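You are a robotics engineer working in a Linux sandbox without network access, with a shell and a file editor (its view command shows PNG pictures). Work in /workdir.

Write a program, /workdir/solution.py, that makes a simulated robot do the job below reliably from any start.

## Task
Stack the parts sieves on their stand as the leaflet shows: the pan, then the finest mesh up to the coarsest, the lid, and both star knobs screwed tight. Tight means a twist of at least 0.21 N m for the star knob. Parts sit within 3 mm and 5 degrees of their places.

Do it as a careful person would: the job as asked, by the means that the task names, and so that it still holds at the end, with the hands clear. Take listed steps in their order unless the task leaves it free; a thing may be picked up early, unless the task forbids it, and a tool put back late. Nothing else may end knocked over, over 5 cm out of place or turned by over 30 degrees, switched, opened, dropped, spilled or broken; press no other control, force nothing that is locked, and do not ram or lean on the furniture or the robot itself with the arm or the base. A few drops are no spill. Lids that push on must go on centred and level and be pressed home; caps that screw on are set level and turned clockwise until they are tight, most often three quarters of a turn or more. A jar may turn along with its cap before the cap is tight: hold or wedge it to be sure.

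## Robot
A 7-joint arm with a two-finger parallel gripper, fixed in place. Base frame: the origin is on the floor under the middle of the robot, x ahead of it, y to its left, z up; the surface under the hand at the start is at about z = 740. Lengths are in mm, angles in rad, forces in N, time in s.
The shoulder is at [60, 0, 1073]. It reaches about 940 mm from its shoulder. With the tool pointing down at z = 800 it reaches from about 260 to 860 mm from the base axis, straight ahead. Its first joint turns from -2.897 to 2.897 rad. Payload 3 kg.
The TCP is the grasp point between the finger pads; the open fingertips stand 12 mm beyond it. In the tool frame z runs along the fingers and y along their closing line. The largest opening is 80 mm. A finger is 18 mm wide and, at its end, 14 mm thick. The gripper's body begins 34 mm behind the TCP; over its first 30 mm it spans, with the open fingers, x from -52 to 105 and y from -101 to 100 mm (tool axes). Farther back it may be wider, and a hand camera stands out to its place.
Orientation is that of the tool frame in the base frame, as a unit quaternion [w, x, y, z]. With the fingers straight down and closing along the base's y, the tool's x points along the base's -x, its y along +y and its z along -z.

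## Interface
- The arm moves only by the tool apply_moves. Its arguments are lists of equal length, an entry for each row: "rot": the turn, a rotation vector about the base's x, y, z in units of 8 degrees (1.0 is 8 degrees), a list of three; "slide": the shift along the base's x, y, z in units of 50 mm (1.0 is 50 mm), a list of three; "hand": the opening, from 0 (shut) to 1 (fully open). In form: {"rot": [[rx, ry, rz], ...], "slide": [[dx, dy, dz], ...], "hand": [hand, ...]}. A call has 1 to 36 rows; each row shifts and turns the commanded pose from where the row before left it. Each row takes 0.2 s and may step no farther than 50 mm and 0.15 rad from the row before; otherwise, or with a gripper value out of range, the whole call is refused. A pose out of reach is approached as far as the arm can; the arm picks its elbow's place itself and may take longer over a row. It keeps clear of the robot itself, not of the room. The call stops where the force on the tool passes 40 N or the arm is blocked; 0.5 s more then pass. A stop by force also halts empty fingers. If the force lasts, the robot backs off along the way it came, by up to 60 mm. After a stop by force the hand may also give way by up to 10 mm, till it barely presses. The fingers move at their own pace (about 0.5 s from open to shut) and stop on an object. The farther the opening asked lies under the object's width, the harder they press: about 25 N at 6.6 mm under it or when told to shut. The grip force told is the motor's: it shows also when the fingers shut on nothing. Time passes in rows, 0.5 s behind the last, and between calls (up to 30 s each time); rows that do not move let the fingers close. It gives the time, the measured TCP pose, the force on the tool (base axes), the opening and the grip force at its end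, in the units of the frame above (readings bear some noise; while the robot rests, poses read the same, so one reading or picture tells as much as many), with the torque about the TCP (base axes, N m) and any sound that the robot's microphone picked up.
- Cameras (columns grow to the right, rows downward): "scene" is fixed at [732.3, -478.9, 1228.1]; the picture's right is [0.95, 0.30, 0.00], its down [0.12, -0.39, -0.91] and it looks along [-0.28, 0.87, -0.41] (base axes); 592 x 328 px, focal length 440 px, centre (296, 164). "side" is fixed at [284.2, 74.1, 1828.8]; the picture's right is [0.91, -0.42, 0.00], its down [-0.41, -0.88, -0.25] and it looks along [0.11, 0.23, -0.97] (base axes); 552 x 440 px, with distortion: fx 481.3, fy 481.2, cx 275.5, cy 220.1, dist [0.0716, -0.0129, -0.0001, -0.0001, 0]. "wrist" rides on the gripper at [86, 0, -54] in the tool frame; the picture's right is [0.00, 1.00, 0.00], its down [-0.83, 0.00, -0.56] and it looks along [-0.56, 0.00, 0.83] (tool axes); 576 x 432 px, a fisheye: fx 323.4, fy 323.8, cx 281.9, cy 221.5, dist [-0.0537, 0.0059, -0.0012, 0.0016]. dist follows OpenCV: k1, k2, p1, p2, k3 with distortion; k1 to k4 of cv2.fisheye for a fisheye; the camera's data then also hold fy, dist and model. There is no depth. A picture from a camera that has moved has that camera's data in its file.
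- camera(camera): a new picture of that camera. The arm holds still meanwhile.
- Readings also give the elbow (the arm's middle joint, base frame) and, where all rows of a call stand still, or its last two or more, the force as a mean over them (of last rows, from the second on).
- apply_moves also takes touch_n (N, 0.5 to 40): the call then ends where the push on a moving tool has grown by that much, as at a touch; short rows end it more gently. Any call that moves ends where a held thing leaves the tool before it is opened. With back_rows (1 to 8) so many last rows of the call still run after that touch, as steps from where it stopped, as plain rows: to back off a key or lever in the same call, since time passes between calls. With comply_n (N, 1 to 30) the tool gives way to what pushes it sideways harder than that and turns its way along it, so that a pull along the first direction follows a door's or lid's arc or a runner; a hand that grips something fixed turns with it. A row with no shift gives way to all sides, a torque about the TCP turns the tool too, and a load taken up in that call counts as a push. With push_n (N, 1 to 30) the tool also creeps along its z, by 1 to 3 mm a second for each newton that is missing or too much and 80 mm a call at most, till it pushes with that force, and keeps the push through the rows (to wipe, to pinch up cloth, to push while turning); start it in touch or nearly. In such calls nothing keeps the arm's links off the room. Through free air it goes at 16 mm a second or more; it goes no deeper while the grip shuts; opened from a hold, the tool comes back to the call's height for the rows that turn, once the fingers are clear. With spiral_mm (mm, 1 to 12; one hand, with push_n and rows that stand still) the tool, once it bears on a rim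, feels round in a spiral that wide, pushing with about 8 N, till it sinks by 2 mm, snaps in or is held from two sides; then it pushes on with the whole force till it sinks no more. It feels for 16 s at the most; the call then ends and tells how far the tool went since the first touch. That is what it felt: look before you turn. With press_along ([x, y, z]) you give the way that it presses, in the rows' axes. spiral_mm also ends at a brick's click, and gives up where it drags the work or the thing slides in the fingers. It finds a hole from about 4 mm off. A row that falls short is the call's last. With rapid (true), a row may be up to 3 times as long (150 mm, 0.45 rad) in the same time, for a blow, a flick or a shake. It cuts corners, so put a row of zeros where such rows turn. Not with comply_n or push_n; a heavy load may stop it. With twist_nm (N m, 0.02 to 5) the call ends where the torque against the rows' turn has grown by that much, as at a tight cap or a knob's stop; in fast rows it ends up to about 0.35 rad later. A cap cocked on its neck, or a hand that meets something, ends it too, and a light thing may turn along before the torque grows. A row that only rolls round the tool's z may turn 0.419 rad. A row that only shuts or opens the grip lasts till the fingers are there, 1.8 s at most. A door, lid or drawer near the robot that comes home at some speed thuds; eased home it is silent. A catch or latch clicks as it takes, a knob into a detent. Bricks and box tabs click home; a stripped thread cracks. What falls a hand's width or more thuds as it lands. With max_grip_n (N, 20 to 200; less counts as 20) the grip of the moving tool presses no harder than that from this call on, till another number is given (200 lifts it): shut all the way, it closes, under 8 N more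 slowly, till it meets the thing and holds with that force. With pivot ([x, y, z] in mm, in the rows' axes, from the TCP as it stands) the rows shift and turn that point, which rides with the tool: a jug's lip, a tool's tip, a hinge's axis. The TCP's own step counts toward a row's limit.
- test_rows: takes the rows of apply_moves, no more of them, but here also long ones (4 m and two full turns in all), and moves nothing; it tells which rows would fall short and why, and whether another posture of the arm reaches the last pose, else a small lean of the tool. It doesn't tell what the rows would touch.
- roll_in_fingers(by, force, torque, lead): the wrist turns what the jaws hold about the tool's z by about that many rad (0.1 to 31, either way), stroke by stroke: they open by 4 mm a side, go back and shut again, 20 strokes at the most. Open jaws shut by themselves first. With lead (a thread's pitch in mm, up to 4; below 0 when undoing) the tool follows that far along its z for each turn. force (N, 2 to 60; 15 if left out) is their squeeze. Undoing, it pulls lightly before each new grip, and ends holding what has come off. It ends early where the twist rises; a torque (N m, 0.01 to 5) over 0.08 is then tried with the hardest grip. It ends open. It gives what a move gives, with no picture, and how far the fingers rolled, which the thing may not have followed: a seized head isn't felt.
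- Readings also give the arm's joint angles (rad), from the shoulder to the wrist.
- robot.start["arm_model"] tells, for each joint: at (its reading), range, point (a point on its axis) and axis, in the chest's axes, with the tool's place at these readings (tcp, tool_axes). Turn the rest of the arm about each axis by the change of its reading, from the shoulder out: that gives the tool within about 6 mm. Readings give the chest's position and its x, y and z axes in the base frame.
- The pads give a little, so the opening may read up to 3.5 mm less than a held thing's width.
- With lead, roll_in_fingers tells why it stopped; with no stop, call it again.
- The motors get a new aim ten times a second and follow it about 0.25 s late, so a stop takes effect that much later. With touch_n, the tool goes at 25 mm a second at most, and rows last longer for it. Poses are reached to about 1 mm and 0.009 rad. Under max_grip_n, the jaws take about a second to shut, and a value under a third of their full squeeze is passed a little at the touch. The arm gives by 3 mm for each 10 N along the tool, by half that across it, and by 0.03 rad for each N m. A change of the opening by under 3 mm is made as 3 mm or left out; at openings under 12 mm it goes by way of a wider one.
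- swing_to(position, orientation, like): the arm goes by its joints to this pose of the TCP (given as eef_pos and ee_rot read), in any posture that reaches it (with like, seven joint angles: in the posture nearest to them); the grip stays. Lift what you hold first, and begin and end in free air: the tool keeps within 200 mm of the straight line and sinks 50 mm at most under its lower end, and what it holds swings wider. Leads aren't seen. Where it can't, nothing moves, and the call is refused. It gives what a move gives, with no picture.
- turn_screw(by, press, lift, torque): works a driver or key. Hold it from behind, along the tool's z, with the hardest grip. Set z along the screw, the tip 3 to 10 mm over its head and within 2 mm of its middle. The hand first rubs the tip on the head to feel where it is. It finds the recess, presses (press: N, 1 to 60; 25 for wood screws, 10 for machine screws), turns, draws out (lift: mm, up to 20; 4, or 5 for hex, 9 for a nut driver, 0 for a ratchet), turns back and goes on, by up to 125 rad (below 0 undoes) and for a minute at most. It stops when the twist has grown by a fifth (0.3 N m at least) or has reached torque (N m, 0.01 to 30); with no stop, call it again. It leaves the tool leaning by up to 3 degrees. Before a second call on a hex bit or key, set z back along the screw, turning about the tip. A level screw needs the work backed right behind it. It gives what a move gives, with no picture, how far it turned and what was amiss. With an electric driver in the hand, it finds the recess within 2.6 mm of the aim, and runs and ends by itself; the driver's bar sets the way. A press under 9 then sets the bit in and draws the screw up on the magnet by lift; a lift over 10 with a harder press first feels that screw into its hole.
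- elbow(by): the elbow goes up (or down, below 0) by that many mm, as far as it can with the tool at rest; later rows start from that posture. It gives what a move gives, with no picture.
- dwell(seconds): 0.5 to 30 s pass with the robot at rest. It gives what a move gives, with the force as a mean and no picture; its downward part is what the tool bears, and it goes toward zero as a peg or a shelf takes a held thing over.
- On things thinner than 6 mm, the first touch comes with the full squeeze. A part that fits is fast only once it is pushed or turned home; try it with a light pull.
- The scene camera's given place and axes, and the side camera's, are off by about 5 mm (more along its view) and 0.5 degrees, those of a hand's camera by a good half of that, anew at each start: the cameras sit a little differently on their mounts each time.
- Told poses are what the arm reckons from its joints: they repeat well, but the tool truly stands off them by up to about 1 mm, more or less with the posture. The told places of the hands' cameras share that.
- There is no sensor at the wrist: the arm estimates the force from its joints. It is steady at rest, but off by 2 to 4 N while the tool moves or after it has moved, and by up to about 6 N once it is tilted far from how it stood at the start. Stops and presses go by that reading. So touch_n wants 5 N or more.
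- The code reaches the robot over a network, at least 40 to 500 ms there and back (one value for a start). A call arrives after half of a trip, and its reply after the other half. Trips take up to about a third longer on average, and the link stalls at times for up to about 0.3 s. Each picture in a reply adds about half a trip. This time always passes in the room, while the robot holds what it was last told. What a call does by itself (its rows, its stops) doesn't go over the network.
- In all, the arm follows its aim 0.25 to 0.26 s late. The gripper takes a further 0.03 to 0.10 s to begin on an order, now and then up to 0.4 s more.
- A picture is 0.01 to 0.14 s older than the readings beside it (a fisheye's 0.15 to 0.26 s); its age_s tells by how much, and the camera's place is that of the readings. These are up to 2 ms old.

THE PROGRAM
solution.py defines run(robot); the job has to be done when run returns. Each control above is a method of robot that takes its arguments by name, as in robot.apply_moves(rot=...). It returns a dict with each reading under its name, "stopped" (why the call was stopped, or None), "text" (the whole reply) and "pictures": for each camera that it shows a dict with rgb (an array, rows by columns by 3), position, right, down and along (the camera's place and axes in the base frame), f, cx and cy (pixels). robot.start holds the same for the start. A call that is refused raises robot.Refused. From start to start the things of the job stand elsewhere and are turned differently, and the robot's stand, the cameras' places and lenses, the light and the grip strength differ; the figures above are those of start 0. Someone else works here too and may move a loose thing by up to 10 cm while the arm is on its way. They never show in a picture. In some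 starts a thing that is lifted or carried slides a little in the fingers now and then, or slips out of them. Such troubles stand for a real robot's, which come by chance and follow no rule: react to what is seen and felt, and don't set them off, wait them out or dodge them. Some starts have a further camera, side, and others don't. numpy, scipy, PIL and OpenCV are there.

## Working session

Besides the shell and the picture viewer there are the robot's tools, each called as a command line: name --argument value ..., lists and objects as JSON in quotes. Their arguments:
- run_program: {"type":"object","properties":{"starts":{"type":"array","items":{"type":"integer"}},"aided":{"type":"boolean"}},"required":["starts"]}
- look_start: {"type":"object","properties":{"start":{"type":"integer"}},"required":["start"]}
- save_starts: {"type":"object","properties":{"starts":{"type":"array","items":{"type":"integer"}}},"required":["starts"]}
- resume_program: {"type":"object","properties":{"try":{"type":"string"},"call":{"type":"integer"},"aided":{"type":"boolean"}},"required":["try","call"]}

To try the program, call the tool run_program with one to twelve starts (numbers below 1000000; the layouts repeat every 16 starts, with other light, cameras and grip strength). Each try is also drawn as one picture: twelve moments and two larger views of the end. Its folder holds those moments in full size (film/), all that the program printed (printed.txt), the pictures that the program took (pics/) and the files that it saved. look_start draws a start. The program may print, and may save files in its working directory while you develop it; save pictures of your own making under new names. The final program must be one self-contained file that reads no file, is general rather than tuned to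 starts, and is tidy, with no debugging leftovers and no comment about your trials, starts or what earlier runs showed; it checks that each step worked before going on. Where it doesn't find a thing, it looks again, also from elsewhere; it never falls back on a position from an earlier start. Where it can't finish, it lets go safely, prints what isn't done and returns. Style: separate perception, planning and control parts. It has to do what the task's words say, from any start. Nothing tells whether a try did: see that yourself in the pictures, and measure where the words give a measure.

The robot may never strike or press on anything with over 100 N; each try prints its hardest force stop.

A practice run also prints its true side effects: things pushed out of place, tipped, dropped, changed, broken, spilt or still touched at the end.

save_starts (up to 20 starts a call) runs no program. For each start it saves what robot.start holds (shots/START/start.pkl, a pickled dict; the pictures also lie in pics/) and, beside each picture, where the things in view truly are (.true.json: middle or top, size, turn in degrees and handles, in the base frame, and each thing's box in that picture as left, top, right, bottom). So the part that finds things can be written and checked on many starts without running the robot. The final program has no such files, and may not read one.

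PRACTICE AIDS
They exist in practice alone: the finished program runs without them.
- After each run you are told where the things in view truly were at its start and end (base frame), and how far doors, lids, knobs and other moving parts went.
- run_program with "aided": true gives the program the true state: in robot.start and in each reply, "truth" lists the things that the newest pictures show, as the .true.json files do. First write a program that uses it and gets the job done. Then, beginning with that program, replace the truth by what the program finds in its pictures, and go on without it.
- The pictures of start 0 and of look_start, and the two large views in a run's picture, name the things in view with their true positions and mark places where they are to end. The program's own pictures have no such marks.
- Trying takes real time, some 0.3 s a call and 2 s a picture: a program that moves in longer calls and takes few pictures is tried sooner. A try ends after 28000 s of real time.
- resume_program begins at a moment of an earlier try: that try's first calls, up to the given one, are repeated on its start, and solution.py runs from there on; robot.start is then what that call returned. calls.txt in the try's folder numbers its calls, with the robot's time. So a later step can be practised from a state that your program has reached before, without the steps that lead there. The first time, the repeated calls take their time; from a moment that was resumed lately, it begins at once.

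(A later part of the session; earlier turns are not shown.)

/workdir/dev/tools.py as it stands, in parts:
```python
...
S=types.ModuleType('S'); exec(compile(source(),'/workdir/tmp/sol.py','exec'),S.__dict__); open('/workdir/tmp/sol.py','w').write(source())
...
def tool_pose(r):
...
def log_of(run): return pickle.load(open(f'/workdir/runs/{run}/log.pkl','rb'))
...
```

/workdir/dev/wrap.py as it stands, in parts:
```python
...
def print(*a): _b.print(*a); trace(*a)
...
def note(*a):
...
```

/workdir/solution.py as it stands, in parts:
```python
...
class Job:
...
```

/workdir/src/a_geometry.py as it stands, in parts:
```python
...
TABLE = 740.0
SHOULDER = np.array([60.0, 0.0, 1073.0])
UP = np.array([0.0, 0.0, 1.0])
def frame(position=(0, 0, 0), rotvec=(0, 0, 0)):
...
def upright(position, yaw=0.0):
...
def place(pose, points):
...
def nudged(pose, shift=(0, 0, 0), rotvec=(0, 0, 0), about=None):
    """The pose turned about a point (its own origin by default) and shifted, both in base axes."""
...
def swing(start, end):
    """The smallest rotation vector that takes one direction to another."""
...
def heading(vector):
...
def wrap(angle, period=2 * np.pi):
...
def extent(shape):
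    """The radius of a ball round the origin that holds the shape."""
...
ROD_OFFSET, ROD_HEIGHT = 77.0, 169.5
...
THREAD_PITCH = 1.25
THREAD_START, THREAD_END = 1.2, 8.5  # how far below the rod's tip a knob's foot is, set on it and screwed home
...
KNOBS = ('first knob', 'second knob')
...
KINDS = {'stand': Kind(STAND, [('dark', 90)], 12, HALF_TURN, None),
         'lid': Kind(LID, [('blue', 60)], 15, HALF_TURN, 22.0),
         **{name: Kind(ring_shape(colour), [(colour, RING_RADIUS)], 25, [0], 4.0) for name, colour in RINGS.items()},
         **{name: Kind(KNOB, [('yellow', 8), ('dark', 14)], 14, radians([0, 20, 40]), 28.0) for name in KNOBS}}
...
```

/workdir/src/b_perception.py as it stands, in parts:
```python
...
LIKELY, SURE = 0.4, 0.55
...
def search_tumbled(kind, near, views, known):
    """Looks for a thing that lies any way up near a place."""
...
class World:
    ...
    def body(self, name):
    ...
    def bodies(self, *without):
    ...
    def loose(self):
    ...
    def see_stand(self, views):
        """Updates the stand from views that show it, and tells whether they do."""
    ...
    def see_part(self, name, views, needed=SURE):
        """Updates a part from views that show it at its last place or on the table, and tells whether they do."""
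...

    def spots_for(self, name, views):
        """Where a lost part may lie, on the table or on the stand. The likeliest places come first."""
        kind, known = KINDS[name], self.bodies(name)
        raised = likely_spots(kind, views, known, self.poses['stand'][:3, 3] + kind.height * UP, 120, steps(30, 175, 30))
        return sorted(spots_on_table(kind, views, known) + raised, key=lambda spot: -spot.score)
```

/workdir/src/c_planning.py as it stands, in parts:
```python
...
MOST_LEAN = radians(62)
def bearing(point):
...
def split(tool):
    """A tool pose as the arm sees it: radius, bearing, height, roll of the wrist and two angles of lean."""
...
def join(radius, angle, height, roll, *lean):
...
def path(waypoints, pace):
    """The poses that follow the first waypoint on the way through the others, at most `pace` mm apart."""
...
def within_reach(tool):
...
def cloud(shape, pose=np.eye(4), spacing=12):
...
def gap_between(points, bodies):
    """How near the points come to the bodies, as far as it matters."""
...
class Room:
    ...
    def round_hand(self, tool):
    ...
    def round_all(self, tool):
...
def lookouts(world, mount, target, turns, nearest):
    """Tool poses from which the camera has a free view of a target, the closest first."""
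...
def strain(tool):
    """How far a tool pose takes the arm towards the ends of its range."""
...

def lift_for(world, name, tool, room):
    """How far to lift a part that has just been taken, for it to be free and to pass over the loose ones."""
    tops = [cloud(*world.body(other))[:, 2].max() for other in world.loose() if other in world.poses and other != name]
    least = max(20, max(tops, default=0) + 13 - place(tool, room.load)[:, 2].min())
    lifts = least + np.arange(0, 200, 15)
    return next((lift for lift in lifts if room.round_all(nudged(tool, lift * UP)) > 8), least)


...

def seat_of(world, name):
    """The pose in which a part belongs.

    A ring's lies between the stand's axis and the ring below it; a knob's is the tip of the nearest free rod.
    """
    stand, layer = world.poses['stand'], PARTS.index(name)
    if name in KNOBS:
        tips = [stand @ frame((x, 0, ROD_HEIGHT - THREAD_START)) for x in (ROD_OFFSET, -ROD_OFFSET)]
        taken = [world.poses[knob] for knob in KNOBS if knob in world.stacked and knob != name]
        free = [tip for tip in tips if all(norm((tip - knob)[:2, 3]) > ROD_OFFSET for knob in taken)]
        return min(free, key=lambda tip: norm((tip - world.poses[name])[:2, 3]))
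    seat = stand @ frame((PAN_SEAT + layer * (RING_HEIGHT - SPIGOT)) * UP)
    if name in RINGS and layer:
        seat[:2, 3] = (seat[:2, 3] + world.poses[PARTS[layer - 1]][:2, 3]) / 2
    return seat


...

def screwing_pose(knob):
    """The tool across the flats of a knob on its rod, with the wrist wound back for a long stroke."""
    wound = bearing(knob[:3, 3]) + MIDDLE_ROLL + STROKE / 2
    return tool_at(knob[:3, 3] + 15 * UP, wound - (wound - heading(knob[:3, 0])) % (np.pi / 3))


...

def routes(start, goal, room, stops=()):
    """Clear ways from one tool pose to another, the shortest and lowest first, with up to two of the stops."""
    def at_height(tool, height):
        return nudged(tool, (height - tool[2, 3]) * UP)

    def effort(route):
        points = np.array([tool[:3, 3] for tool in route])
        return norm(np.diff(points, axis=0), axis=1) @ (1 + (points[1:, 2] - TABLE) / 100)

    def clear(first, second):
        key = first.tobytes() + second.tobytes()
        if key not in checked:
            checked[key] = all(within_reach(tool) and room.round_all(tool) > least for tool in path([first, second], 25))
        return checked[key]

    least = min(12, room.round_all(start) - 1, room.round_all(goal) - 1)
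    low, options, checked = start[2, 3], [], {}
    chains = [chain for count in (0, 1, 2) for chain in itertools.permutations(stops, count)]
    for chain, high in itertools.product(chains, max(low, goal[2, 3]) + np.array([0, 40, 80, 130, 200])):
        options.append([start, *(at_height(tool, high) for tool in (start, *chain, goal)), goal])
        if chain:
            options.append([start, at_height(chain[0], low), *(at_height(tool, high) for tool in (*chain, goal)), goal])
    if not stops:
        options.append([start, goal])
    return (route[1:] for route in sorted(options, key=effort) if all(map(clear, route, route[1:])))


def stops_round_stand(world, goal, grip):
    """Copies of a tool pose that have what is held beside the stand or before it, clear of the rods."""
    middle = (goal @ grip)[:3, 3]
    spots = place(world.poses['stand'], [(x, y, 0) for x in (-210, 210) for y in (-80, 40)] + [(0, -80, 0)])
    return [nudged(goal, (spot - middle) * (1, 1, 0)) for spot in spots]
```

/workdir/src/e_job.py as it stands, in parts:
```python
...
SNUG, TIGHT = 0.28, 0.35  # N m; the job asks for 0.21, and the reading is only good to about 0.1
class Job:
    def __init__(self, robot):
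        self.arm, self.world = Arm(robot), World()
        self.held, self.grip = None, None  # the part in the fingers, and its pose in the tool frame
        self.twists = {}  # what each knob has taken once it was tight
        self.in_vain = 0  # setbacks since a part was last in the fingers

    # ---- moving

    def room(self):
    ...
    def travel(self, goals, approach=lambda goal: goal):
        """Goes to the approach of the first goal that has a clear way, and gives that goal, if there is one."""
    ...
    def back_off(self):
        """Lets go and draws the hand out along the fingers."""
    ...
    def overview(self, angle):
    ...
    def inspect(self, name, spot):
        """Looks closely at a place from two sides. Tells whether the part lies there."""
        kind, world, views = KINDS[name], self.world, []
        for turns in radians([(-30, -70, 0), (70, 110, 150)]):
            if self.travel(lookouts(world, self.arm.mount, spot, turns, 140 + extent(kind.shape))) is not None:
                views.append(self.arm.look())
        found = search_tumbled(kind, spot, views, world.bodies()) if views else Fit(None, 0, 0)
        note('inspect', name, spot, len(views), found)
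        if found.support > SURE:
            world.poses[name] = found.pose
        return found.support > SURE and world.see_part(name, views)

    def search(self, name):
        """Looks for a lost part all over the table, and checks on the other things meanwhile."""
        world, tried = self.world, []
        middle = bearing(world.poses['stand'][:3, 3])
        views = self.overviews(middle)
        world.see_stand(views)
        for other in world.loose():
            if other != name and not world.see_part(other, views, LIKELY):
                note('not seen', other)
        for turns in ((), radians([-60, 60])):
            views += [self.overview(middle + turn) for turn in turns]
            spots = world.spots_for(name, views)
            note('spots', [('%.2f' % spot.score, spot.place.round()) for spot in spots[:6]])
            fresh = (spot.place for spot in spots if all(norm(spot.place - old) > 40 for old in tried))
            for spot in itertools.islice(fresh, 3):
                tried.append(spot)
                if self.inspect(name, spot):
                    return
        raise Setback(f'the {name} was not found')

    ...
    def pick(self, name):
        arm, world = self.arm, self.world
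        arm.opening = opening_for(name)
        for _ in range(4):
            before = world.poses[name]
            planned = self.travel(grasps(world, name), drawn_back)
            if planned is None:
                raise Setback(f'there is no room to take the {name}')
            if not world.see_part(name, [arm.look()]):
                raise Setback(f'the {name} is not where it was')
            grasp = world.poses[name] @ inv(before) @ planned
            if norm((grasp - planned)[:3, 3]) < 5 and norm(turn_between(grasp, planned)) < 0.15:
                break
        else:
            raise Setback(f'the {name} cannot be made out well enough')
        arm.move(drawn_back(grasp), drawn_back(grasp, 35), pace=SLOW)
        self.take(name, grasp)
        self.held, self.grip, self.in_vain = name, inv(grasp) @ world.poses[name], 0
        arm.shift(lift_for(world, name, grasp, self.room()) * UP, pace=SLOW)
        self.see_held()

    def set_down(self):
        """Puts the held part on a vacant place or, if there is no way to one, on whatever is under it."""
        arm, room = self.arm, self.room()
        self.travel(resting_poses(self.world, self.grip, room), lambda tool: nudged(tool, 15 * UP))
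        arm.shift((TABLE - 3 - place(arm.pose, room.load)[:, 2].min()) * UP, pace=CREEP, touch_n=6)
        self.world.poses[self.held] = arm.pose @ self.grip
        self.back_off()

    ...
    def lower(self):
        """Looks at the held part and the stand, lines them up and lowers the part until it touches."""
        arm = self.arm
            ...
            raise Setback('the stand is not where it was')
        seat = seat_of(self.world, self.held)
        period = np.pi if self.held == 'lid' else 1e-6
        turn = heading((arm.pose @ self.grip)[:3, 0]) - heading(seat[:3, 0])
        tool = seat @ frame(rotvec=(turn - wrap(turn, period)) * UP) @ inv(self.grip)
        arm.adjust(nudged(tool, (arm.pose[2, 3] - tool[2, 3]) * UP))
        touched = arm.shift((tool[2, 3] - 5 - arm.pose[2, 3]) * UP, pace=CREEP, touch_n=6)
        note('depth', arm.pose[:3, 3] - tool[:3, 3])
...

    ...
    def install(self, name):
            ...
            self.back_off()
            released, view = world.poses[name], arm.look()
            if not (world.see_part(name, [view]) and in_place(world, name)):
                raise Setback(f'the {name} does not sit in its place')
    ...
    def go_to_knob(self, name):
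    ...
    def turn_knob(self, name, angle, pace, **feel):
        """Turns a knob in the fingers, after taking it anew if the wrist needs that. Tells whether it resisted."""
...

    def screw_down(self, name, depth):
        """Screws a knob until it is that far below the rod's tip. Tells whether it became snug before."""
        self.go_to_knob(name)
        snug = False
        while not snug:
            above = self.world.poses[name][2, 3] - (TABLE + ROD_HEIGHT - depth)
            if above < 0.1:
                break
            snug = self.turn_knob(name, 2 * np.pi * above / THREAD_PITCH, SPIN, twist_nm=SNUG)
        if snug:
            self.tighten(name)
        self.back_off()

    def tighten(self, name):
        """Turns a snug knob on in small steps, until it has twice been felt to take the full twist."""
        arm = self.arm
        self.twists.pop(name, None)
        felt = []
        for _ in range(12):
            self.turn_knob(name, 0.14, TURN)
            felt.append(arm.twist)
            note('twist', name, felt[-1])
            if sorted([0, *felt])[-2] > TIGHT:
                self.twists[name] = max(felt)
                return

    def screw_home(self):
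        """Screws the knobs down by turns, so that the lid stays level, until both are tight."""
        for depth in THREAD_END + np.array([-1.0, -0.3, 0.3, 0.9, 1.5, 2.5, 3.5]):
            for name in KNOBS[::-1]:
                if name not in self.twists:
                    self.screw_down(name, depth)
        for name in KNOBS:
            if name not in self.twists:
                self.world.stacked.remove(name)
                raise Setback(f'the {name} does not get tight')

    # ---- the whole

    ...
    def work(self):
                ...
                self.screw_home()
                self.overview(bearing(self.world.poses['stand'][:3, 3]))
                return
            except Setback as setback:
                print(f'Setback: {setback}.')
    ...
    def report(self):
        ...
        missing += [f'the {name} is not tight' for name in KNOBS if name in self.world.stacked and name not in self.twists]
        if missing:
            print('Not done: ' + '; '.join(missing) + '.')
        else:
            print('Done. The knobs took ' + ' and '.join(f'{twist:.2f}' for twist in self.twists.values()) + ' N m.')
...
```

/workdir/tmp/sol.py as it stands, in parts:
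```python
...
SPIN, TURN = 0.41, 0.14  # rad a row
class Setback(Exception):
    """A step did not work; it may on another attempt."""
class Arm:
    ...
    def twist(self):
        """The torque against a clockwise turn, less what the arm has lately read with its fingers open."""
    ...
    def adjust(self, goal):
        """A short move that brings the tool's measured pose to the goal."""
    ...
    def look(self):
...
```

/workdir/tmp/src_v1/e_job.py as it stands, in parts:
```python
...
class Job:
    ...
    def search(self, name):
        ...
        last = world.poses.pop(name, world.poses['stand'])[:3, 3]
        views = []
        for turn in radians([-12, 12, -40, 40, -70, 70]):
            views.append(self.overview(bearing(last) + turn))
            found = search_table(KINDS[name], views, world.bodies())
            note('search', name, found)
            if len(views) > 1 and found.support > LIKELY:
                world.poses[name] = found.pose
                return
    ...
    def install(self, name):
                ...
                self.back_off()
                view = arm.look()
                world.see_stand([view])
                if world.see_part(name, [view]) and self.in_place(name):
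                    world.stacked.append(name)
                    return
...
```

```bash
cd /workdir; python3 - <<'E'
def sub(path, old, new):
    s=open(path).read(); assert s.count(old)==1,(path,old,s.count(old)); open(path,'w').write(s.replace(old,new))
def between(path,a,b,new):
    s=open(path).read(); i=s.index(a); j=s.index(b,i) if b else len(s); open(path,'w').write(s[:i]+new+s[j:])
c='src/c_planning.py'; e='src/e_job.py'; b='src/b_perception.py'
between(c,"def lift_for(","def seat_of(",'''def lift_for(world, name):
    """How far to lift a part that has just been taken, for it to pass over the other loose ones."""
    tops = [cloud(*world.body(other))[:, 2].max() for other in world.loose() if other in world.poses and other != name]
    return max(20, max(tops, default=0) + 13 - cloud(*world.body(name))[:, 2].min())


def resting_poses(world, tool, grip, room):
    """Tool poses that put the held part on a vacant place on the table, as nearly upright as the hand allows."""
    def resting(angle, spot, yaw):
        pose = upright(spot, yaw) @ inv(grip)
        upwards = swing(pose[:3, 2], -UP)
        pose = nudged(pose, rotvec=upwards * min(1, angle / (norm(upwards) + 1e-9)), about=spot)
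        return nudged(pose, (TABLE - place(pose, room.load)[:, 2].min()) * UP)

    spots = sorted(world.first_places, key=lambda spot: abs(norm((spot - SHOULDER)[:2]) - 560) + norm(spot - tool[:3, 3]) / 3)
    for angle, spot in itertools.product(radians(np.arange(0, 150, 10)), spots):
        poses = [resting(angle, spot, yaw) for yaw in radians(np.arange(0, 360, 30))]
        poses = [pose for pose in poses if -pose[2, 2] > np.cos(MOST_LEAN) and within_reach(pose) and strain(pose) < 8]
        for pose in sorted(poses, key=lambda pose: norm(split(pose)[3:] - split(tool)[3:]))[:4]:
            if room.round_hand(pose) > 4 and gap_between(place(pose, room.load), room.obstacles) > 25:
                yield pose


''')
sub(c,"def screwing_pose(",'''def lined_up(world, name, tool, grip):
    """The tool pose that puts the held part on its seat with the least turn."""
    seat = seat_of(world, name)
    turn = heading((tool @ grip)[:3, 0]) - heading(seat[:3, 0])
    if name == 'lid':
        turn -= wrap(turn, np.pi)
    return seat @ frame(rotvec=turn * UP) @ inv(grip)


def screwing_pose(''')
between(c,"def routes(","def stops_round_stand(",'''def routes(start, goal, room, stops=()):
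    """Clear ways from one tool pose to another, the shortest and lowest first, with up to two of the stops.

    They rise out of a tight place first, and come closer to things than usual only at their ends.
    """
    def at_height(tool, height):
        return nudged(tool, (height - tool[2, 3]) * UP)

    def effort(route):
        points = np.array([tool[:3, 3] for tool in route])
        return norm(np.diff(points, axis=0), axis=1) @ (1 + (points[1:, 2] - TABLE) / 100)

    def clear(first, second):
        key = first.tobytes() + second.tobytes()
        if key not in checked:
            least = min([12, *(gap - 1 for end, gap in ends if np.allclose(end, first) or np.allclose(end, second))])
            checked[key] = all(within_reach(tool) and room.round_all(tool) > least for tool in path([first, second], 25))
        return checked[key]

    start = next((tool for tool in (nudged(start, rise * UP) for rise in range(0, 260, 15)) if room.round_all(tool) > 6), start)
    ends = [(end, room.round_all(end)) for end in (start, goal)]
    low, checked = start[2, 3], {}
    options = [] if stops else [[start, goal]]
    chains = [chain for count in (0, 1, 2) for chain in itertools.permutations(stops, count)]
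    for chain, high in itertools.product(chains, max(low, goal[2, 3]) + np.array([0, 40, 80, 130, 200])):
        options.append([start, *(at_height(tool, high) for tool in (start, *chain, goal)), goal])
        if chain:
            options.append([start, at_height(chain[0], low), *(at_height(tool, high) for tool in (*chain, goal)), goal])
    return (route for route in sorted(options, key=effort) if all(map(clear, route, route[1:])))


''')
sub(b,"    def spots_for(",'''    def see_tumbled(self, name, spot, views):
        """Looks for a lost part near a place, and tells whether the views show it."""
        found = search_tumbled(KINDS[name], spot, views, self.bodies(name))
        note('tumbled', name, spot, len(views), found)
        if found.support > SURE:
            self.poses[name] = found.pose
            self.see_part(name, views)
        return found.support > SURE

    def spots_for(''')
between(e,"        kind, world, views = KINDS[name]","    def search(",'''        views = []
        for turns in radians([(-30, -70, 0), (70, 110, 150)]):
            if self.travel(lookouts(self.world, self.arm.mount, spot, turns, 140 + extent(KINDS[name].shape))) is not None:
                views.append(self.arm.look())
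        return bool(views) and self.world.see_tumbled(name, spot, views)

''')
sub(e,"lift_for(world, name, grasp, self.room())","lift_for(world, name)")
sub(e,"resting_poses(self.world, self.grip, room)","resting_poses(self.world, arm.aim, self.grip, room)")
between(e,"        seat = seat_of(self.world, self.held)\n        period","        arm.adjust(","        tool = lined_up(self.world, self.held, arm.pose, self.grip)\n")
sub(e,'''            released, view = world.poses[name], arm.look()
''','''            view = arm.look()
            world.see_stand([view])
            released = world.poses[name]
''')
between(e,"    def screw_down(","    # ---- the whole",'''    def screw_down(self, name, depth):
        """Screws a knob until it is that far below the rod's tip. Tells whether it became snug before."""
        def turn_left():
            return 2 * np.pi * (self.world.poses[name][2, 3] - (TABLE + ROD_HEIGHT - depth)) / THREAD_PITCH

        self.go_to_knob(name)
        snug = False
        while not snug and turn_left() > 0.5:
            snug = self.turn_knob(name, turn_left(), SPIN, twist_nm=SNUG)
        note('screwed', name, snug, TABLE + ROD_HEIGHT - self.world.poses[name][2, 3])
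        self.back_off()
        return snug

    def tighten(self, name):
        """Turns a snug knob on in small steps, until it has twice been felt to take the full twist."""
        self.go_to_knob(name)
        felt = []
        for _ in range(25):
            self.turn_knob(name, 0.13, TURN)
            felt.append(self.arm.twist)
            note('twist', name, felt[-1])
            if sum(twist > TIGHT for twist in felt) == 2:
                self.twists[name] = felt[-1]
                self.back_off()
                return
        self.world.stacked.remove(name)
        raise Setback(f'the {name} does not get tight')

    def screw_home(self):
        """Screws the knobs down by turns, so that the lid stays level, and tightens them by turns."""
        self.twists, turning = {}, KNOBS[::-1]
        for depth in THREAD_END + np.array([-1.2, -0.5, 0.2, 0.9, 1.8, 3.0]):
            turning = [name for name in turning if not self.screw_down(name, depth)]
        for name in (*KNOBS, KNOBS[0]):
            self.tighten(name)

''')
sub(e,'''                self.overview(bearing(self.world.poses['stand'][:3, 3]))
                return
''','''                self.confirmed = self.world.see_stand([self.overview(bearing(self.world.poses['stand'][:3, 3]))])
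                return
''')
sub(e,"        self.in_vain = 0  # setbacks since a part was last in the fingers\n","        self.in_vain = 0  # setbacks since a part was last in the fingers\n        self.confirmed = False\n")
sub(e,'''        if missing:
            print('Not done: ' + '; '.join(missing) + '.')
''','''        if missing or not self.confirmed:
            print('Not done: ' + '; '.join(missing or ['the finished stack does not look as it should']) + '.')
''')
E
python3 - <<'E'
import sys; sys.path.insert(0,'/workdir/dev')
from tools import *
for run in ('020_start1','021_start1','018_start9','017_start5'):
    L=log_of(run); d=[]
    for n,kw,r in L:
        if 'eef_pos' in r:
            t=tool_pose(r); s=S.split(t)
            q=r.get('joint angles') or r.get('joint_angles')
            d.append((np.degrees(S.wrap(q[6]+s[3])),np.degrees(q[6]),np.degrees(np.hypot(s[4],s[5])),q[2]))
    d=np.array(d); m=d[:,2]<3; print(run,d[m,0].min(),d[m,0].max(),d[:,1].min(),d[:,1].max(),d[:,3].min(),d[:,3].max())
print([k for k in r]); print(L[0][2]['arm_model'])
E
```

```text
020_start1 -10.613554689566808 21.126223408907997 -175.09590219197958 103.59076935965284 -0.274 0.871
021_start1 -0.9012810302417282 18.692206316196042 -184.32052269358584 107.88795282313401 -0.056 1.061
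018_start9 -1.6691143277035723 3.70833140499078 -166.2150563674518 78.49521793292278 -0.243 0.305
017_start5 -0.10066943167179504 3.6575134844825103 -169.88198625628908 80.21409131831524 -0.271 0.438
['stopped', 'text', 'clock', 'eef_pos', 'ee_rot', 'ft_force', 'moment', 'finger_gap', 'grasp_force', 'joint angles', 'elbow', "joints allow a turn about the tool's z of", 'chest position', 'chest axes', 'truth', 'pictures']
{'at': [0.01868, -0.28013, -0.25168, 2.38866, -0.08221, 1.02922, -0.18134], 'range': [[-2.86234, 2.86234], [-1.72788, 1.72788], [-2.86234, 2.86234], [0.10472, 3.03687], [-2.86234, 2.86234], [-0.57596, 3.12414], [-3.64774, 2.07694]], 'point': [[60.0, 0.0, 0.0], [60.0, 0.0, 0.0], [-27.3, -1.6, 303.7], [49.8, -20.7, 325.8], [413.5, -94.3, 197.1], [413.5, -94.3, 197.1], [499.7, -110.2, 89.8]], 'axis': [[0.0, 0.0, 1.0], [-0.0188, 0.9998, 0.0], [-0.2763, -0.0052, 0.961], [0.2211, 0.9728, 0.0688], [0.8411, -0.1545, -0.5183], [0.1799, 0.9837, -0.0014], [-0.0035, -0.0008, -1.0]], 'slides': [False, False, False, False, False, False, False], 'tcp': [499.4, -110.3, -10.2], 'tool_axes': [[-1.0, -0.0005, 0.0035], [-0.0005, 1.0, -0.0008], [-0.0035, -0.0008, -1.0]]}
```

```bash
cd /workdir; python3 - <<'E'
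import sys; sys.path.insert(0,'/workdir/dev')
from tools import *
L=log_of('021_start1'); k="joints allow a turn about the tool's z of"
for i,(n,kw,r) in enumerate(L[:40]):
    if 'eef_pos' in r: print(i,round(np.degrees(S.split(tool_pose(r))[3])),np.degrees(r['joint angles']).round(),r.get(k))
E
cat >> dev/wrap.py <<'E'
E
cat > dev/notight.py <<'E'


Job.screw_home = lambda self: self.twists.update({name: 0 for name in KNOBS})
E
sh dev/mk; python3 -c "import ast;ast.parse(open('/workdir/solution.py').read())"; wc solution.py
```

```text
0 157 [  10.    4.   47.  129.  -10.   41. -150.] [4.712, -1.047]
1 157 [  10.   10.   46.  123.   -9.   50. -151.] [4.712, -1.571]
2 170 [   9.   12.   47.  122.  -11.   51. -162.] [4.887, -1.222]
4 156 [  14.   19.   42.  123.  -18.   44. -144.] [4.712, -1.571]
5 156 [  14.   19.   42.  124.  -18.   44. -144.] [4.712, -1.571]
6 -104 [ 47.  14.   8. 124.  -3.  42. 107.] [0.175, -6.109]
7 -104 [ 47.  14.   8. 124.  -3.  42. 106.] [0.175, -6.109]
8 136 [  15.   18.   40.  124.  -17.   43. -125.] [4.363, -1.92]
9 136 [  15.   18.   40.  124.  -17.   43. -124.] [4.363, -1.92]
10 136 [  16.   18.   40.  124.  -17.   43. -124.] [4.363, -1.92]
11 -105 [ 46.  14.   9. 124.  -3.  42. 107.] [0.175, -6.109]
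12 -105 [ 46.  14.   9. 124.  -3.  42. 107.] [0.175, -6.109]
13 197 [   5.   22.   52.  123.  -25.   46. -180.] [5.411, -0.873]
14 196 [   5.   23.   52.  123.  -25.   45. -179.] [5.411, -0.873]
15 196 [   5.   23.   52.  123.  -25.   45. -179.] [5.411, -0.873]
16 -105 [ 46.  14.  10. 124.  -4.  42. 108.] [0.175, -6.109]
17 -105 [ 46.  14.  10. 124.  -4.  42. 108.] [0.175, -6.109]
18 196 [   4.   23.   53.  123.  -26.   45. -178.] [5.411, -0.873]
19 195 [   4.   23.   52.  123.  -26.   45. -178.] [5.411, -0.873]
20 195 [   4.   23.   52.  123.  -26.   45. -178.] [5.411, -0.873]
21 -104 [ 45.  14.  10. 124.  -4.  41. 106.] [0.175, -6.109]
22 -104 [ 45.  14.  10. 124.  -4.  42. 106.] [0.175, -6.109]
23 137 [  13.   19.   43.  124.  -19.   43. -124.] [4.363, -1.92]
24 136 [  13.   19.   43.  124.  -19.   43. -123.] [4.363, -1.92]
25 136 [  13.   19.   43.  124.  -19.   43. -123.] [4.363, -1.92]
26 -104 [ 45.  15.  10. 124.  -4.  42. 107.] [0.175, -6.109]
27 -104 [ 45.  15.  10. 124.  -4.  42. 107.] [0.175, -6.109]
28 196 [   3.   24.   54.  123.  -27.   46. -178.] [5.411, -0.873]
29 196 [   3.   24.   53.  123.  -27.   45. -177.] [5.411, -0.873]
30 196 [   3.   24.   53.  123.  -27.   45. -177.] [5.411, -0.873]
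31 196 [   3.   24.   53.  123.  -27.   45. -178.] [5.411, -0.873]
32 196 [  -3.   16.   61.  121.  -18.   52. -184.] [5.411, -0.873]
33 170 [ -11.   11.   52.  123.  -11.   50. -162.] [4.887, -1.222]
35 172 [  -7.   19.   47.  125.  -21.   43. -158.] [5.061, -1.222]
36 172 [  -7.   19.   47.  125.  -21.   43. -158.] [5.061, -1.222]
37 -104 [ 30.  14.   9. 126.  -3.  41. 106.] [0.175, -6.109]
38 -104 [ 30.  14.   9. 126.  -3.  41. 106.] [0.175, -6.109]
39 -104 [ 30.   7.   9. 123.  -2.  50. 105.] [0.175, -5.585]
 1336  7848 64631 solution.py
```

run_program --starts '[0,3,9,13]' --aided true

```text
start 0: the program ran to its end; ended at 577 s after 388 calls; force stops 0; side effects: none; picture: runs/022_start0/film.png
truly, at the start (base frame, mm): grey catch pan middle [504.0, 171.0, 759.0], turned -83.0 degrees; yellow fine sieve middle [103.0, 611.0, 759.0], turned -41.0 degrees; green medium sieve middle [688.0, 231.0, 759.0], turned 24.0 degrees; red coarse sieve middle [228.0, 487.0, 759.0], turned 122.0 degrees; blue sieve lid middle [284.0, 665.0, 761.0], turned -53.0 degrees; star knob middle [453.0, 554.0, 749.0], turned 59.0 degrees; star knob middle [671.0, 96.0, 749.0], turned 30.0 degrees; sieve stand middle [435.0, 407.0, 825.0], turned -45.0 degrees; leaflet middle [703.0, 588.0, 873.0], turned -30.0 degrees
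truly, at the end (base frame, mm): grey catch pan middle [434.0, 406.0, 773.0], turned -39.0 degrees; yellow fine sieve middle [434.0, 407.0, 805.0], turned -53.0 degrees; green medium sieve middle [435.0, 408.0, 837.0], turned 75.0 degrees; red coarse sieve middle [434.0, 408.0, 869.0], turned 127.0 degrees; blue sieve lid middle [435.0, 408.0, 903.0], turned -45.0 degrees; star knob middle [380.0, 461.0, 910.0], turned 141.0 degrees; star knob middle [489.0, 352.0, 910.0], turned 87.0 degrees; sieve stand middle [435.0, 406.0, 825.0], turned -45.0 degrees; leaflet middle [703.0, 588.0, 873.0], turned -30.0 degrees
Setback: the fingers missed the fine sieve.
Setback: stopped in row 3: the held thing left the tool; the commanded pose is now the measured one.
Done. The knobs took 0.38 and 0.52 N m.

start 3: the program ran to its end; ended at 627 s after 311 calls; force stops 5, the hardest at 40 N; side effects: none; picture: runs/022_start3/film.png
truly, at the start (base frame, mm): grey catch pan middle [557.0, -117.0, 759.0], turned -97.0 degrees; yellow fine sieve middle [553.0, 517.0, 759.0], turned 10.0 degrees; green medium sieve middle [576.0, -346.0, 759.0], turned -126.0 degrees; red coarse sieve middle [560.0, 304.0, 759.0], turned 4.0 degrees; blue sieve lid middle [709.0, 294.0, 761.0], turned -88.0 degrees; star knob middle [756.0, -143.0, 749.0], turned -73.0 degrees; star knob middle [793.0, 104.0, 749.0], turned -61.0 degrees; sieve stand middle [645.0, 80.0, 825.0], turned -90.0 degrees
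truly, at the end (base frame, mm): grey catch pan middle [645.0, 79.0, 773.0], turned -48.0 degrees; yellow fine sieve middle [645.0, 79.0, 805.0], turned -1.0 degrees; green medium sieve middle [645.0, 78.0, 837.0], turned -66.0 degrees; red coarse sieve middle [645.0, 78.0, 869.0], turned 3.0 degrees; blue sieve lid middle [646.0, 79.0, 903.0], turned -90.0 degrees; star knob middle [756.0, -143.0, 749.0], turned -73.0 degrees; star knob middle [793.0, 104.0, 749.0], turned -61.0 degrees
Setback: stopped in row 29: the force on the tool passed its limit at 40 N (the readings are from after the stop); the commanded pose is now the measured one.
Setback: stopped in row 29: the force on the tool passed its limit at 40 N (the readings are from after the stop); the commanded pose is now the measured one.
Setback: stopped in row 29: the force on the tool passed its limit at 40 N (the readings are from after the stop); the commanded pose is now the measured one.
Setback: stopped in row 29: the force on the tool passed its limit at 40 N (the readings are from after the stop); the commanded pose is now the measured one.
Setback: stopped in row 29: the force on the tool passed its limit at 40 N (the readings are from after the stop); the commanded pose is now the measured one.
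Not done: the first knob is not in its place; the second knob is not in its place.

start 9: the program ran to its end; ended at 233 s after 168 calls; force stops 0; side effects: none; picture: runs/022_start9/film.png
truly, at the start (base frame, mm): grey catch pan middle [625.0, 210.0, 759.0], turned -52.0 degrees; yellow fine sieve middle [201.0, 660.0, 759.0], turned 156.0 degrees; green medium sieve middle [779.0, 128.0, 759.0], turned -65.0 degrees; red coarse sieve middle [347.0, 510.0, 759.0], turned 40.0 degrees; blue sieve lid middle [396.0, 816.0, 761.0], turned 148.0 degrees; star knob middle [741.0, 407.0, 749.0], turned 155.0 degrees; star knob middle [494.0, 276.0, 749.0], turned 145.0 degrees; sieve stand middle [541.0, 442.0, 825.0], turned -45.0 degrees
truly, at the end (base frame, mm): grey catch pan middle [540.0, 442.0, 773.0], turned -7.0 degrees; yellow fine sieve middle [540.0, 442.0, 805.0], turned 161.0 degrees; green medium sieve middle [540.0, 443.0, 837.0], turned -1.0 degrees; red coarse sieve middle [540.0, 443.0, 869.0], turned 56.0 degrees; blue sieve lid middle [396.0, 816.0, 761.0], turned 148.0 degrees; star knob middle [741.0, 407.0, 749.0], turned 155.0 degrees; star knob middle [494.0, 276.0, 749.0], turned 145.0 degrees
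Setback: there is no room to take the lid.
Setback: the lid was not found.
Setback: the lid was not found.
Setback: the lid was not found.
Setback: the lid was not found.
Not done: the lid is not in its place; the first knob is not in its place; the second knob is not in its place.

start 13: the program ran to its end; ended at 805 s after 439 calls; force stops 0; side effects: none; picture: runs/022_start13/film.png
truly, at the start (base frame, mm): grey catch pan middle [597.0, 191.0, 759.0], turned -92.0 degrees; yellow fine sieve middle [124.0, 589.0, 759.0], turned -12.0 degrees; green medium sieve middle [769.0, 111.0, 759.0], turned -165.0 degrees; red coarse sieve middle [241.0, 494.0, 759.0], turned 43.0 degrees; blue sieve lid middle [355.0, 703.0, 761.0], turned -35.0 degrees; star knob middle [321.0, 298.0, 749.0], turned -10.0 degrees; star knob middle [670.0, 307.0, 749.0], turned 106.0 degrees; sieve stand middle [435.0, 407.0, 825.0], turned -45.0 degrees; leaflet middle [715.0, 552.0, 873.0], turned -41.0 degrees
truly, at the end (base frame, mm): grey catch pan middle [436.0, 407.0, 773.0], turned -49.0 degrees; yellow fine sieve middle [436.0, 407.0, 805.0], turned -29.0 degrees; green medium sieve middle [437.0, 407.0, 837.0], turned -102.0 degrees; red coarse sieve middle [437.0, 407.0, 869.0], turned 47.0 degrees; blue sieve lid middle [437.0, 407.0, 903.0], turned -46.0 degrees; star knob middle [383.0, 462.0, 910.0], turned 36.0 degrees; star knob middle [490.0, 352.0, 910.0], turned 79.0 degrees
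Setback: the second knob does not get tight.
Setback: there is no room to take the second knob.
Setback: the second knob was not found.
Setback: there is no room to take the second knob.
Setback: the second knob is not where it was.
Not done: the second knob is not in its place.
```

```bash
cd /workdir; for s in 0 3 9 13; do echo == $s; tail -n 1 runs/022_start$s/trace.txt | cut -c1-100; done; grep -n -B14 -A45 "Setback" runs/022_start0/trace.txt | cut -c1-250 | head -150
```

```text
== 0
 648 Done. The knobs took 0.38 and 0.52 N m.
== 3
 562 Not done: the first knob is not in its place; the second knob is not in its place.
== 9
 266 Not done: the lid is not in its place; the first knob is not in its place; the second knob is n
== 13
 814 Not done: the second knob is not in its place.
45-  82     offset pan [-0.55  0.5   0.38] 0.2668969387128848
46-  83 #39 apply 1  -> t 50.9 [387.8, 379.4, 784.2] F [-0.2, 0.8, 0.9] M [-0.15, -0.12, -0.07] gap 20.4/0  
47-  84 #40 apply 6  -> t 52.6 [387.0, 378.5, 854.1] F [0.9, 1.3, -0.7] M [-0.21, 0.09, 0.06] gap 20.4/0  
48-  85 #41 pic 12 ('grey catc', [434.0, 407.0], 754.0, -38.0, 0) ('sieve sta', [435.0, 407.0], 740.0, -45.0, 0)
49-  85     stand 0.86/144 p [434.34 405.76 740.  ] yaw -45.0 tilt [0. 0.]
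50-  86     see pan 0.91/169 p [434.46 406.62 753.33] yaw 45.0 tilt [-0.46 -0.66]
51-  86     offset pan [ 0.12  0.86 -0.37] 0.8056457400130311
52-  86     offset fine sieve [-331.95  204.95  -45.7 ] 0.0
53-  89 #43 apply 16  -> t 57.1 [64.0, 573.0, 839.5] F [0.4, -0.4, 0.7] M [-0.03, -0.02, -0.03] gap 30.4/0  
54-  90 #44 pic 13 ('yellow fi', [103.0, 611.0], 740.0, -41.0, 0) ('red coars', [228.0, 487.0], 740.0, 122.0, 0)
55-  90     see fine sieve 0.89/168 p [103.01 611.5  740.  ] yaw 0.0 tilt [0. 0.]
56-  92 #45 apply 5  -> t 59.1 [65.1, 573.8, 804.6] F [-0.7, 0.3, 1.9] M [-0.06, -0.11, 0.01] gap 30.4/0  
57-  94 #46 apply 10 {'touch_n': 8} -> t 61.7 [65.0, 573.9, 769.9] F [0.4, 1.0, 0.0] M [-0.09, -0.03, 0.0] gap 30.4/0  
58-  95 #47 apply 1  -> t 62.7 [65.0, 573.9, 769.9] F [0.4, 1.0, 0.0] M [-0.1, -0.03, 0.02] gap 0.0/18  
59:  95 Setback: the fingers missed the fine sieve.
60-  95 #48 apply 1  -> t 63.7 [65.0, 573.8, 769.9] F [0.4, 1.1, 0.0] M [-0.11, -0.02, 0.01] gap 16.0/0  
61-  96 #49 apply 6  -> t 65.5 [65.2, 573.5, 839.8] F [0.2, 0.2, -0.4] M [-0.11, -0.13, -0.01] gap 16.0/0  
62-  99 #51 apply 12  -> t 68.6 [206.4, 536.9, 1121.1] F [-1.0, -0.5, -0.8] M [0.04, -0.15, 0.22] gap 16.0/0  
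63- 100 #52 pic 14
64- 102 #54 apply 8  -> t 71.3 [441.6, 405.1, 1121.1] F [-0.8, -1.0, 0.2] M [0.01, -0.18, -0.04] gap 16.0/0  
65- 103 #55 pic 15
66- 104 #57 apply 8  -> t 74.0 [587.2, 178.8, 1120.8] F [-1.5, -0.5, -0.5] M [-0.14, -0.16, 0.05] gap 16.0/0  
67- 106 #58 pic 16
68- 106     stand 0.88/510 p [434.66 405.82 740.  ] yaw -44.9 tilt [0. 0.]
69- 106     see medium sieve 0.81/156 p [688.21 230.42 740.  ] yaw -0.0 tilt [0. 0.]
70- 106     see coarse sieve 0.89/179 p [228.14 486.74 740.  ] yaw 0.0 tilt [0. 0.]
71- 107     see lid 0.79/194 p [283.57 664.87 740.  ] yaw 126.4 tilt [0. 0.]
72- 107     see first knob 0.74/187 p [452.8  553.42 740.  ] yaw -2.5 tilt [0. 0.]
73- 107     see second knob 0.66/151 p [671.21  96.49 740.  ] yaw 28.2 tilt [0. 0.]
74- 108     spots [('0.33', array([152., 638., 765.])), ('0.06', array([315., 440., 940.]))]
75- 111 #60 apply 18  -> t 80.4 [136.4, 609.9, 900.2] F [0.4, 0.7, 0.0] M [-0.15, -0.17, 0.07] gap 16.0/0  
76- 112 #61 pic 17
77- 115 #63 apply 16  -> t 84.6 [182.7, 627.5, 900.4] F [0.7, 0.4, 0.4] M [-0.06, -0.06, 0.06] gap 16.0/0  
78- 116 #64 pic 18
79- 118     tumbled fine sieve [152. 638. 765.] 2 0.94/267 p [147.97 634.7  740.28] yaw -1.6 tilt [ 0.16 -0.1 ]
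80- 119     see fine sieve 0.94/266 p [148.02 634.75 740.  ] yaw -1.6 tilt [0. 0.]
81- 119     offset fine sieve [-286.7   228.51  -45.7 ] 0.0
82- 121 #66 apply 5  -> t 89.1 [109.7, 597.6, 840.6] F [-0.2, 0.4, 0.3] M [0.0, -0.01, 0.02] gap 30.0/0  
83- 122 #67 pic 19 ('yellow fi', [148.0, 635.0], 740.0, -39.0, 0) ('red coars', [228.0, 487.0], 740.0, 122.0, 0)
84- 122     see fine sieve 0.90/168 p [147.97 634.81 740.  ] yaw -1.6 tilt [0. 0.]
85- 123 #68 apply 5  -> t 91.0 [109.5, 597.9, 805.4] F [0.3, -0.1, 0.5] M [0.02, 0.0, -0.02] gap 30.0/0  
86- 125 #69 apply 10 {'touch_n': 8} -> t 93.6 [109.4, 598.1, 770.4] F [1.8, 0.3, 0.5] M [-0.02, 0.05, 0.12] gap 30.0/0  
87- 126 #70 apply 1  -> t 94.6 [109.4, 598.1, 770.4] F [1.6, 0.0, 0.4] M [0.02, 0.04, 0.11] gap 3.6/25  
88- 128 #71 apply 5  -> t 96.3 [109.3, 597.9, 825.0] F [0.3, -1.4, -0.6] M [0.05, -0.08, -0.14] gap 3.6/26  
89- 129 #72 pic 20 ('yellow fi', [148.0, 635.0], 795.0, -40.0, 0) ('red coars', [228.0, 487.0], 740.0, 122.0, 0)
90- 129     held fine sieve 0.82/119 p [-0.15 -0.4  -0.1 ] yaw 0.0 tilt [ 0.21 -0.18]
91- 136 #74 apply 18  -> t 101.7 [389.5, 379.5, 836.7] F [-0.7, -0.5, -0.8] M [0.06, -0.12, 0.1] gap 3.6/25  
92- 137 #75 pic 21 ('grey catc', [434.0, 407.0], 754.0, -38.0, 0) ('yellow fi', [436.0, 407.0], 806.0, -53.0, 0) ('sieve sta', [435.0, 407.0], 740.0, -45.0, 0)
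93- 137     held fine sieve 0.87/121 p [-0.32 -0.08 -0.43] yaw -0.0 tilt [0.34 0.34]
94- 137     stand 0.93/253 p [434.46 405.75 740.  ] yaw -45.1 tilt [0. 0.]
95- 139 #76 apply 2  -> t 103.5 [387.4, 380.0, 835.9] F [-0.5, -0.5, -0.3] M [0.06, -0.13, 0.05] gap 3.6/26  
96- 141 #77 apply 8 {'touch_n': 6} -> t 105.7 [387.5, 380.2, 816.2] F [0.0, 0.7, -0.4] M [-0.01, -0.06, 0.05] gap 3.6/25 stopped in row 8: the force on the tool changed by as much as was aske 
97- 141     depth [-0.53  0.68  0.44]
98- 142 #78 pic 22 ('grey catc', [434.0, 407.0], 754.0, -38.0, 0) ('yellow fi', [434.0, 407.0], 786.0, -53.0, 0) ('sieve sta', [435.0, 407.0], 740.0, -45.0, 0)
99- 142     held fine sieve 0.87/120 p [-0.08  0.12 -0.02] yaw 0.0 tilt [ 0.13 -0.09]
100- 142     offset fine sieve [-0.59  0.71  0.32] 0.13502676009680162
101- 144 #79 apply 1  -> t 107.1 [387.5, 380.2, 816.1] F [-0.2, 0.5, -0.6] M [0.0, -0.12, 0.06] gap 19.6/0  
102- 145 #80 apply 6  -> t 108.9 [386.9, 380.2, 886.1] F [-0.2, -0.2, -0.5] M [0.01, -0.12, 0.04] gap 19.6/0  
103- 146 #81 pic 23 ('yellow fi', [434.0, 407.0], 786.0, -53.0, 0) ('sieve sta', [435.0, 407.0], 740.0, -45.0, 0)
104- 146     stand 0.91/206 p [434.39 406.01 740.  ] yaw -45.0 tilt [0. 0.]
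105- 146     see fine sieve 0.91/165 p [433.84 407.46 785.88] yaw -15.0 tilt [ 0.   -0.32]
106- 146     offset fine sieve [-0.61  1.02  0.18] 0.3194944086071096
107- 146     offset medium sieve [ 254.1  -176.32  -77.7 ] 0.0
108- 148 #83 apply 13  -> t 112.8 [636.1, 244.3, 840.1] F [-1.1, 0.6, -0.6] M [-0.04, -0.12, -0.05] gap 29.6/0  
109- 149 #84 pic 24 ('green med', [688.0, 231.0], 740.0, 24.0, 0) ('star knob', [671.0, 96.0], 740.0, 30.0, 0)
110- 149     see medium sieve 0.88/170 p [688.18 230.6  740.  ] yaw -0.0 tilt [0. 0.]
111- 150 #85 apply 5  -> t 114.8 [635.9, 244.8, 804.8] F [-1.2, 0.4, 0.5] M [-0.13, -0.22, -0.01] gap 29.6/0  
112- 151 #86 apply 10 {'touch_n': 8} -> t 117.4 [636.9, 244.5, 769.8] F [0.0, -0.4, -1.2] M [0.05, -0.11, 0.04] gap 29.6/0  
113- 152 #87 apply 1  -> t 118.4 [636.8, 244.5, 769.7] F [0.1, -0.2, -1.2] M [0.06, -0.13, 0.05] gap 4.2/25  
114- 154 #88 apply 5  -> t 120.0 [636.1, 244.6, 824.9] F [0.3, 2.1, -1.1] M [-0.12, 0.0, -0.08] gap 4.2/25  
115- 155 #89 pic 25 ('green med', [688.0, 231.0], 795.0, 24.0, 0) ('star knob', [671.0, 96.0], 740.0, 30.0, 0)
116- 155     held medium sieve 0.87/119 p [-0.71 -0.12  0.11] yaw 0.0 tilt [ 0.52 -0.17]
117- 158 #91 apply 20  -> t 122.0 [578.5, 218.0, 824.4] F [-0.4, -0.2, -1.4] M [0.06, -0.17, -0.1] gap 0.0/19 stopped in row 3: the held thing left the tool; the commanded pose is  
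118: 158 Setback: stopped in row 3: the held thing left the tool; the commanded pose is now the measured one.
119- 158 #92 apply 1  -> t 122.8 [579.0, 218.2, 824.5] F [0.9, 0.4, -1.3] M [0.02, -0.03, -0.1] gap 0.0/20  
120- 159 #93 apply 1  -> t 123.8 [579.0, 218.3, 824.5] F [0.9, 0.5, -1.2] M [0.01, -0.04, -0.1] gap 16.0/0  
121- 160 #94 apply 6  -> t 125.5 [577.8, 218.1, 894.2] F [-0.6, -0.8, -1.4] M [0.09, -0.05, 0.01] gap 16.0/0  
122- 161 #96 apply 14  -> t 129.1 [586.7, 178.6, 1122.5] F [1.2, -0.1, -0.2] M [0.02, 0.0, -0.05] gap 16.0/0  
123- 162 #97 pic 26
124- 164 #99 apply 8  -> t 131.6 [441.2, 405.4, 1121.8] F [0.2, -0.1, 0.6] M [0.04, -0.19, 0.06] gap 16.0/0  
125- 165 #100 pic 27
126- 166 #102 apply 8  -> t 134.3 [206.4, 536.5, 1122.0] F [-0.4, 0.2, -0.9] M [-0.02, -0.14, -0.01] gap 16.0/0  
127- 167 #103 pic 28
128- 168     stand 0.87/573 p [434.92 405.91 740.  ] yaw -44.9 tilt [0. 0.]
129- 168     see coarse sieve 0.86/181 p [228.79 486.48 740.  ] yaw 0.0 tilt [0. 0.]
130- 168     see lid 0.78/194 p [284.25 664.79 740.  ] yaw 126.4 tilt [0. 0.]
131- 168     see first knob 0.77/186 p [453.42 553.16 740.  ] yaw -0.6 tilt [0. 0.]
132- 168     see second knob 0.66/165 p [671.    96.75 740.  ] yaw 27.7 tilt [0. 0.]
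133- 169     spots [('0.32', array([670., 232., 765.])), ('0.09', array([553., 286., 853.])), ('0.09', array([553., 286., 882.])), ('0.07', array([497., 286., 911.]))]
134- 172 #105 apply 20  -> t 141.0 [638.0, 231.9, 900.6] F [-0.4, -1.1, 0.8] M [0.19, -0.1, 0.07] gap 16.0/0  
135- 173 #106 pic 29
136- 176 #108 apply 16  -> t 145.2 [675.7, 199.7, 900.2] F [0.2, 1.9, 0.8] M [-0.24, -0.09, 0.05] gap 16.0/0  
137- 177 #109 pic 30
138- 179     tumbled medium sieve [670. 232. 765.] 2 0.89/265 p [669.01 226.31 739.92] yaw 1.2 tilt [-0.18 -0.  ]
139- 179     see medium sieve 0.87/266 p [668.93 226.29 740.  ] yaw 1.2 tilt [0. 0.]
140- 179     offset medium sieve [ 234.28 -180.35  -77.7 ] 0.0
141- 181 #111 apply 4  -> t 149.6 [616.3, 239.3, 840.4] F [-1.2, 0.7, 0.1] M [0.03, -0.16, 0.07] gap 30.0/0  
142- 182 #112 pic 31 ('green med', [669.0, 227.0], 740.0, 32.0, 0) ('star knob', [671.0, 96.0], 740.0, 30.0, 0)
143- 183     see medium sieve 0.90/169 p [668.89 226.18 740.  ] yaw 1.2 tilt [0. 0.]
144- 183 #113 apply 5  -> t 151.5 [616.7, 239.0, 804.8] F [0.1, -0.4, 0.1] M [0.03, -0.06, 0.15] gap 30.0/0  
145- 185 #114 apply 10 {'touch_n': 8} -> t 154.1 [616.7, 238.9, 770.1] F [-0.3, -0.8, 0.5] M [-0.01, -0.1, 0.03] gap 30.0/0  
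146- 186 #115 apply 1  -> t 155.1 [616.8, 238.9, 770.1] F [-0.3, -0.6, 0.6] M [0.02, -0.16, 0.06] gap 3.2/26  
147- 188 #116 apply 5  -> t 156.7 [616.5, 238.5, 825.5] F [0.2, 0.1, -0.8] M [0.13, 0.0, 0.03] gap 3.2/25  
148- 189 #117 pic 32 ('green med', [669.0, 226.0], 795.0, 31.0, 0) ('star knob', [671.0, 96.0], 740.0, 30.0, 0)
149- 189     held medium sieve 0.86/120 p [-0.7  -0.18 -0.36] yaw 0.0 tilt [ 0.39 -0.16]
150- 197 #119 apply 19  -> t 162.0 [387.5, 380.4, 868.1] F [-0.3, -0.4, 1.1] M [-0.06, -0.07, 0.01] gap 3.2/25  
151- 198 #120 pic 33 ('grey catc', [434.0, 407.0], 754.0, -38.0, 0) ('yellow fi', [434.0, 407.0], 786.0, -53.0, 0) ('green med', [434.0, 407.0], 837.0, 75.0, 0) ('sieve sta', [435.0, 407.0], 740.0, -45.0, 0)
152- 198     held medium sieve 0.88/120 p [ 0.03 -0.05  0.12] yaw -0.0 tilt [-0.14 -0.02]
153- 198     stand 0.93/331 p [434.61 405.83 740.  ] yaw -45.0 tilt [0. 0.]
154- 200 #121 apply 2  -> t 163.7 [388.7, 379.3, 867.4] F [0.9, 0.1, 0.4] M [-0.07, 0.1, 0.01] gap 3.2/25  
155- 203 #122 apply 8 {'touch_n': 6} -> t 165.9 [388.8, 380.1, 848.1] F [1.4, -0.1, -0.7] M [-0.01, 0.12, -0.06] gap 3.2/25 stopped in row 8: the force on the tool changed by as much as was aske 
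156- 203     depth [ 1.13 -0.15  0.43]
157- 204 #123 pic 34 ('grey catc', [434.0, 407.0], 754.0, -38.0, 0) ('yellow fi', [434.0, 407.0], 786.0, -53.0, 0) ('green med', [435.0, 407.0], 818.0, 75.0, 0) ('sieve sta', [435.0, 407.0], 740.0, -45.0, 0)
158- 204     held medium sieve 0.88/120 p [-0.41 -0.02 -0.14] yaw -0.0 tilt [0.25 0.17]
159- 204     offset medium sieve [ 0.82 -0.27  0.39] 0.13390165535609735
160- 206 #124 apply 1  -> t 167.3 [388.8, 380.1, 848.1] F [1.3, 0.0, -1.0] M [0.04, 0.1, -0.05] gap 19.2/0  
161- 207 #125 apply 6  -> t 169.1 [388.5, 380.1, 918.3] F [1.2, -0.5, -2.2] M [0.06, 0.06, 0.02] gap 19.2/0  
162- 208 #126 pic 35 ('green med', [435.0, 407.0], 818.0, 75.0, 0) ('sieve sta', [435.0, 407.0], 740.0, -45.0, 0)
163- 208     stand 0.91/255 p [434.65 406.37 740.  ] yaw -45.1 tilt [0. 0.]
```

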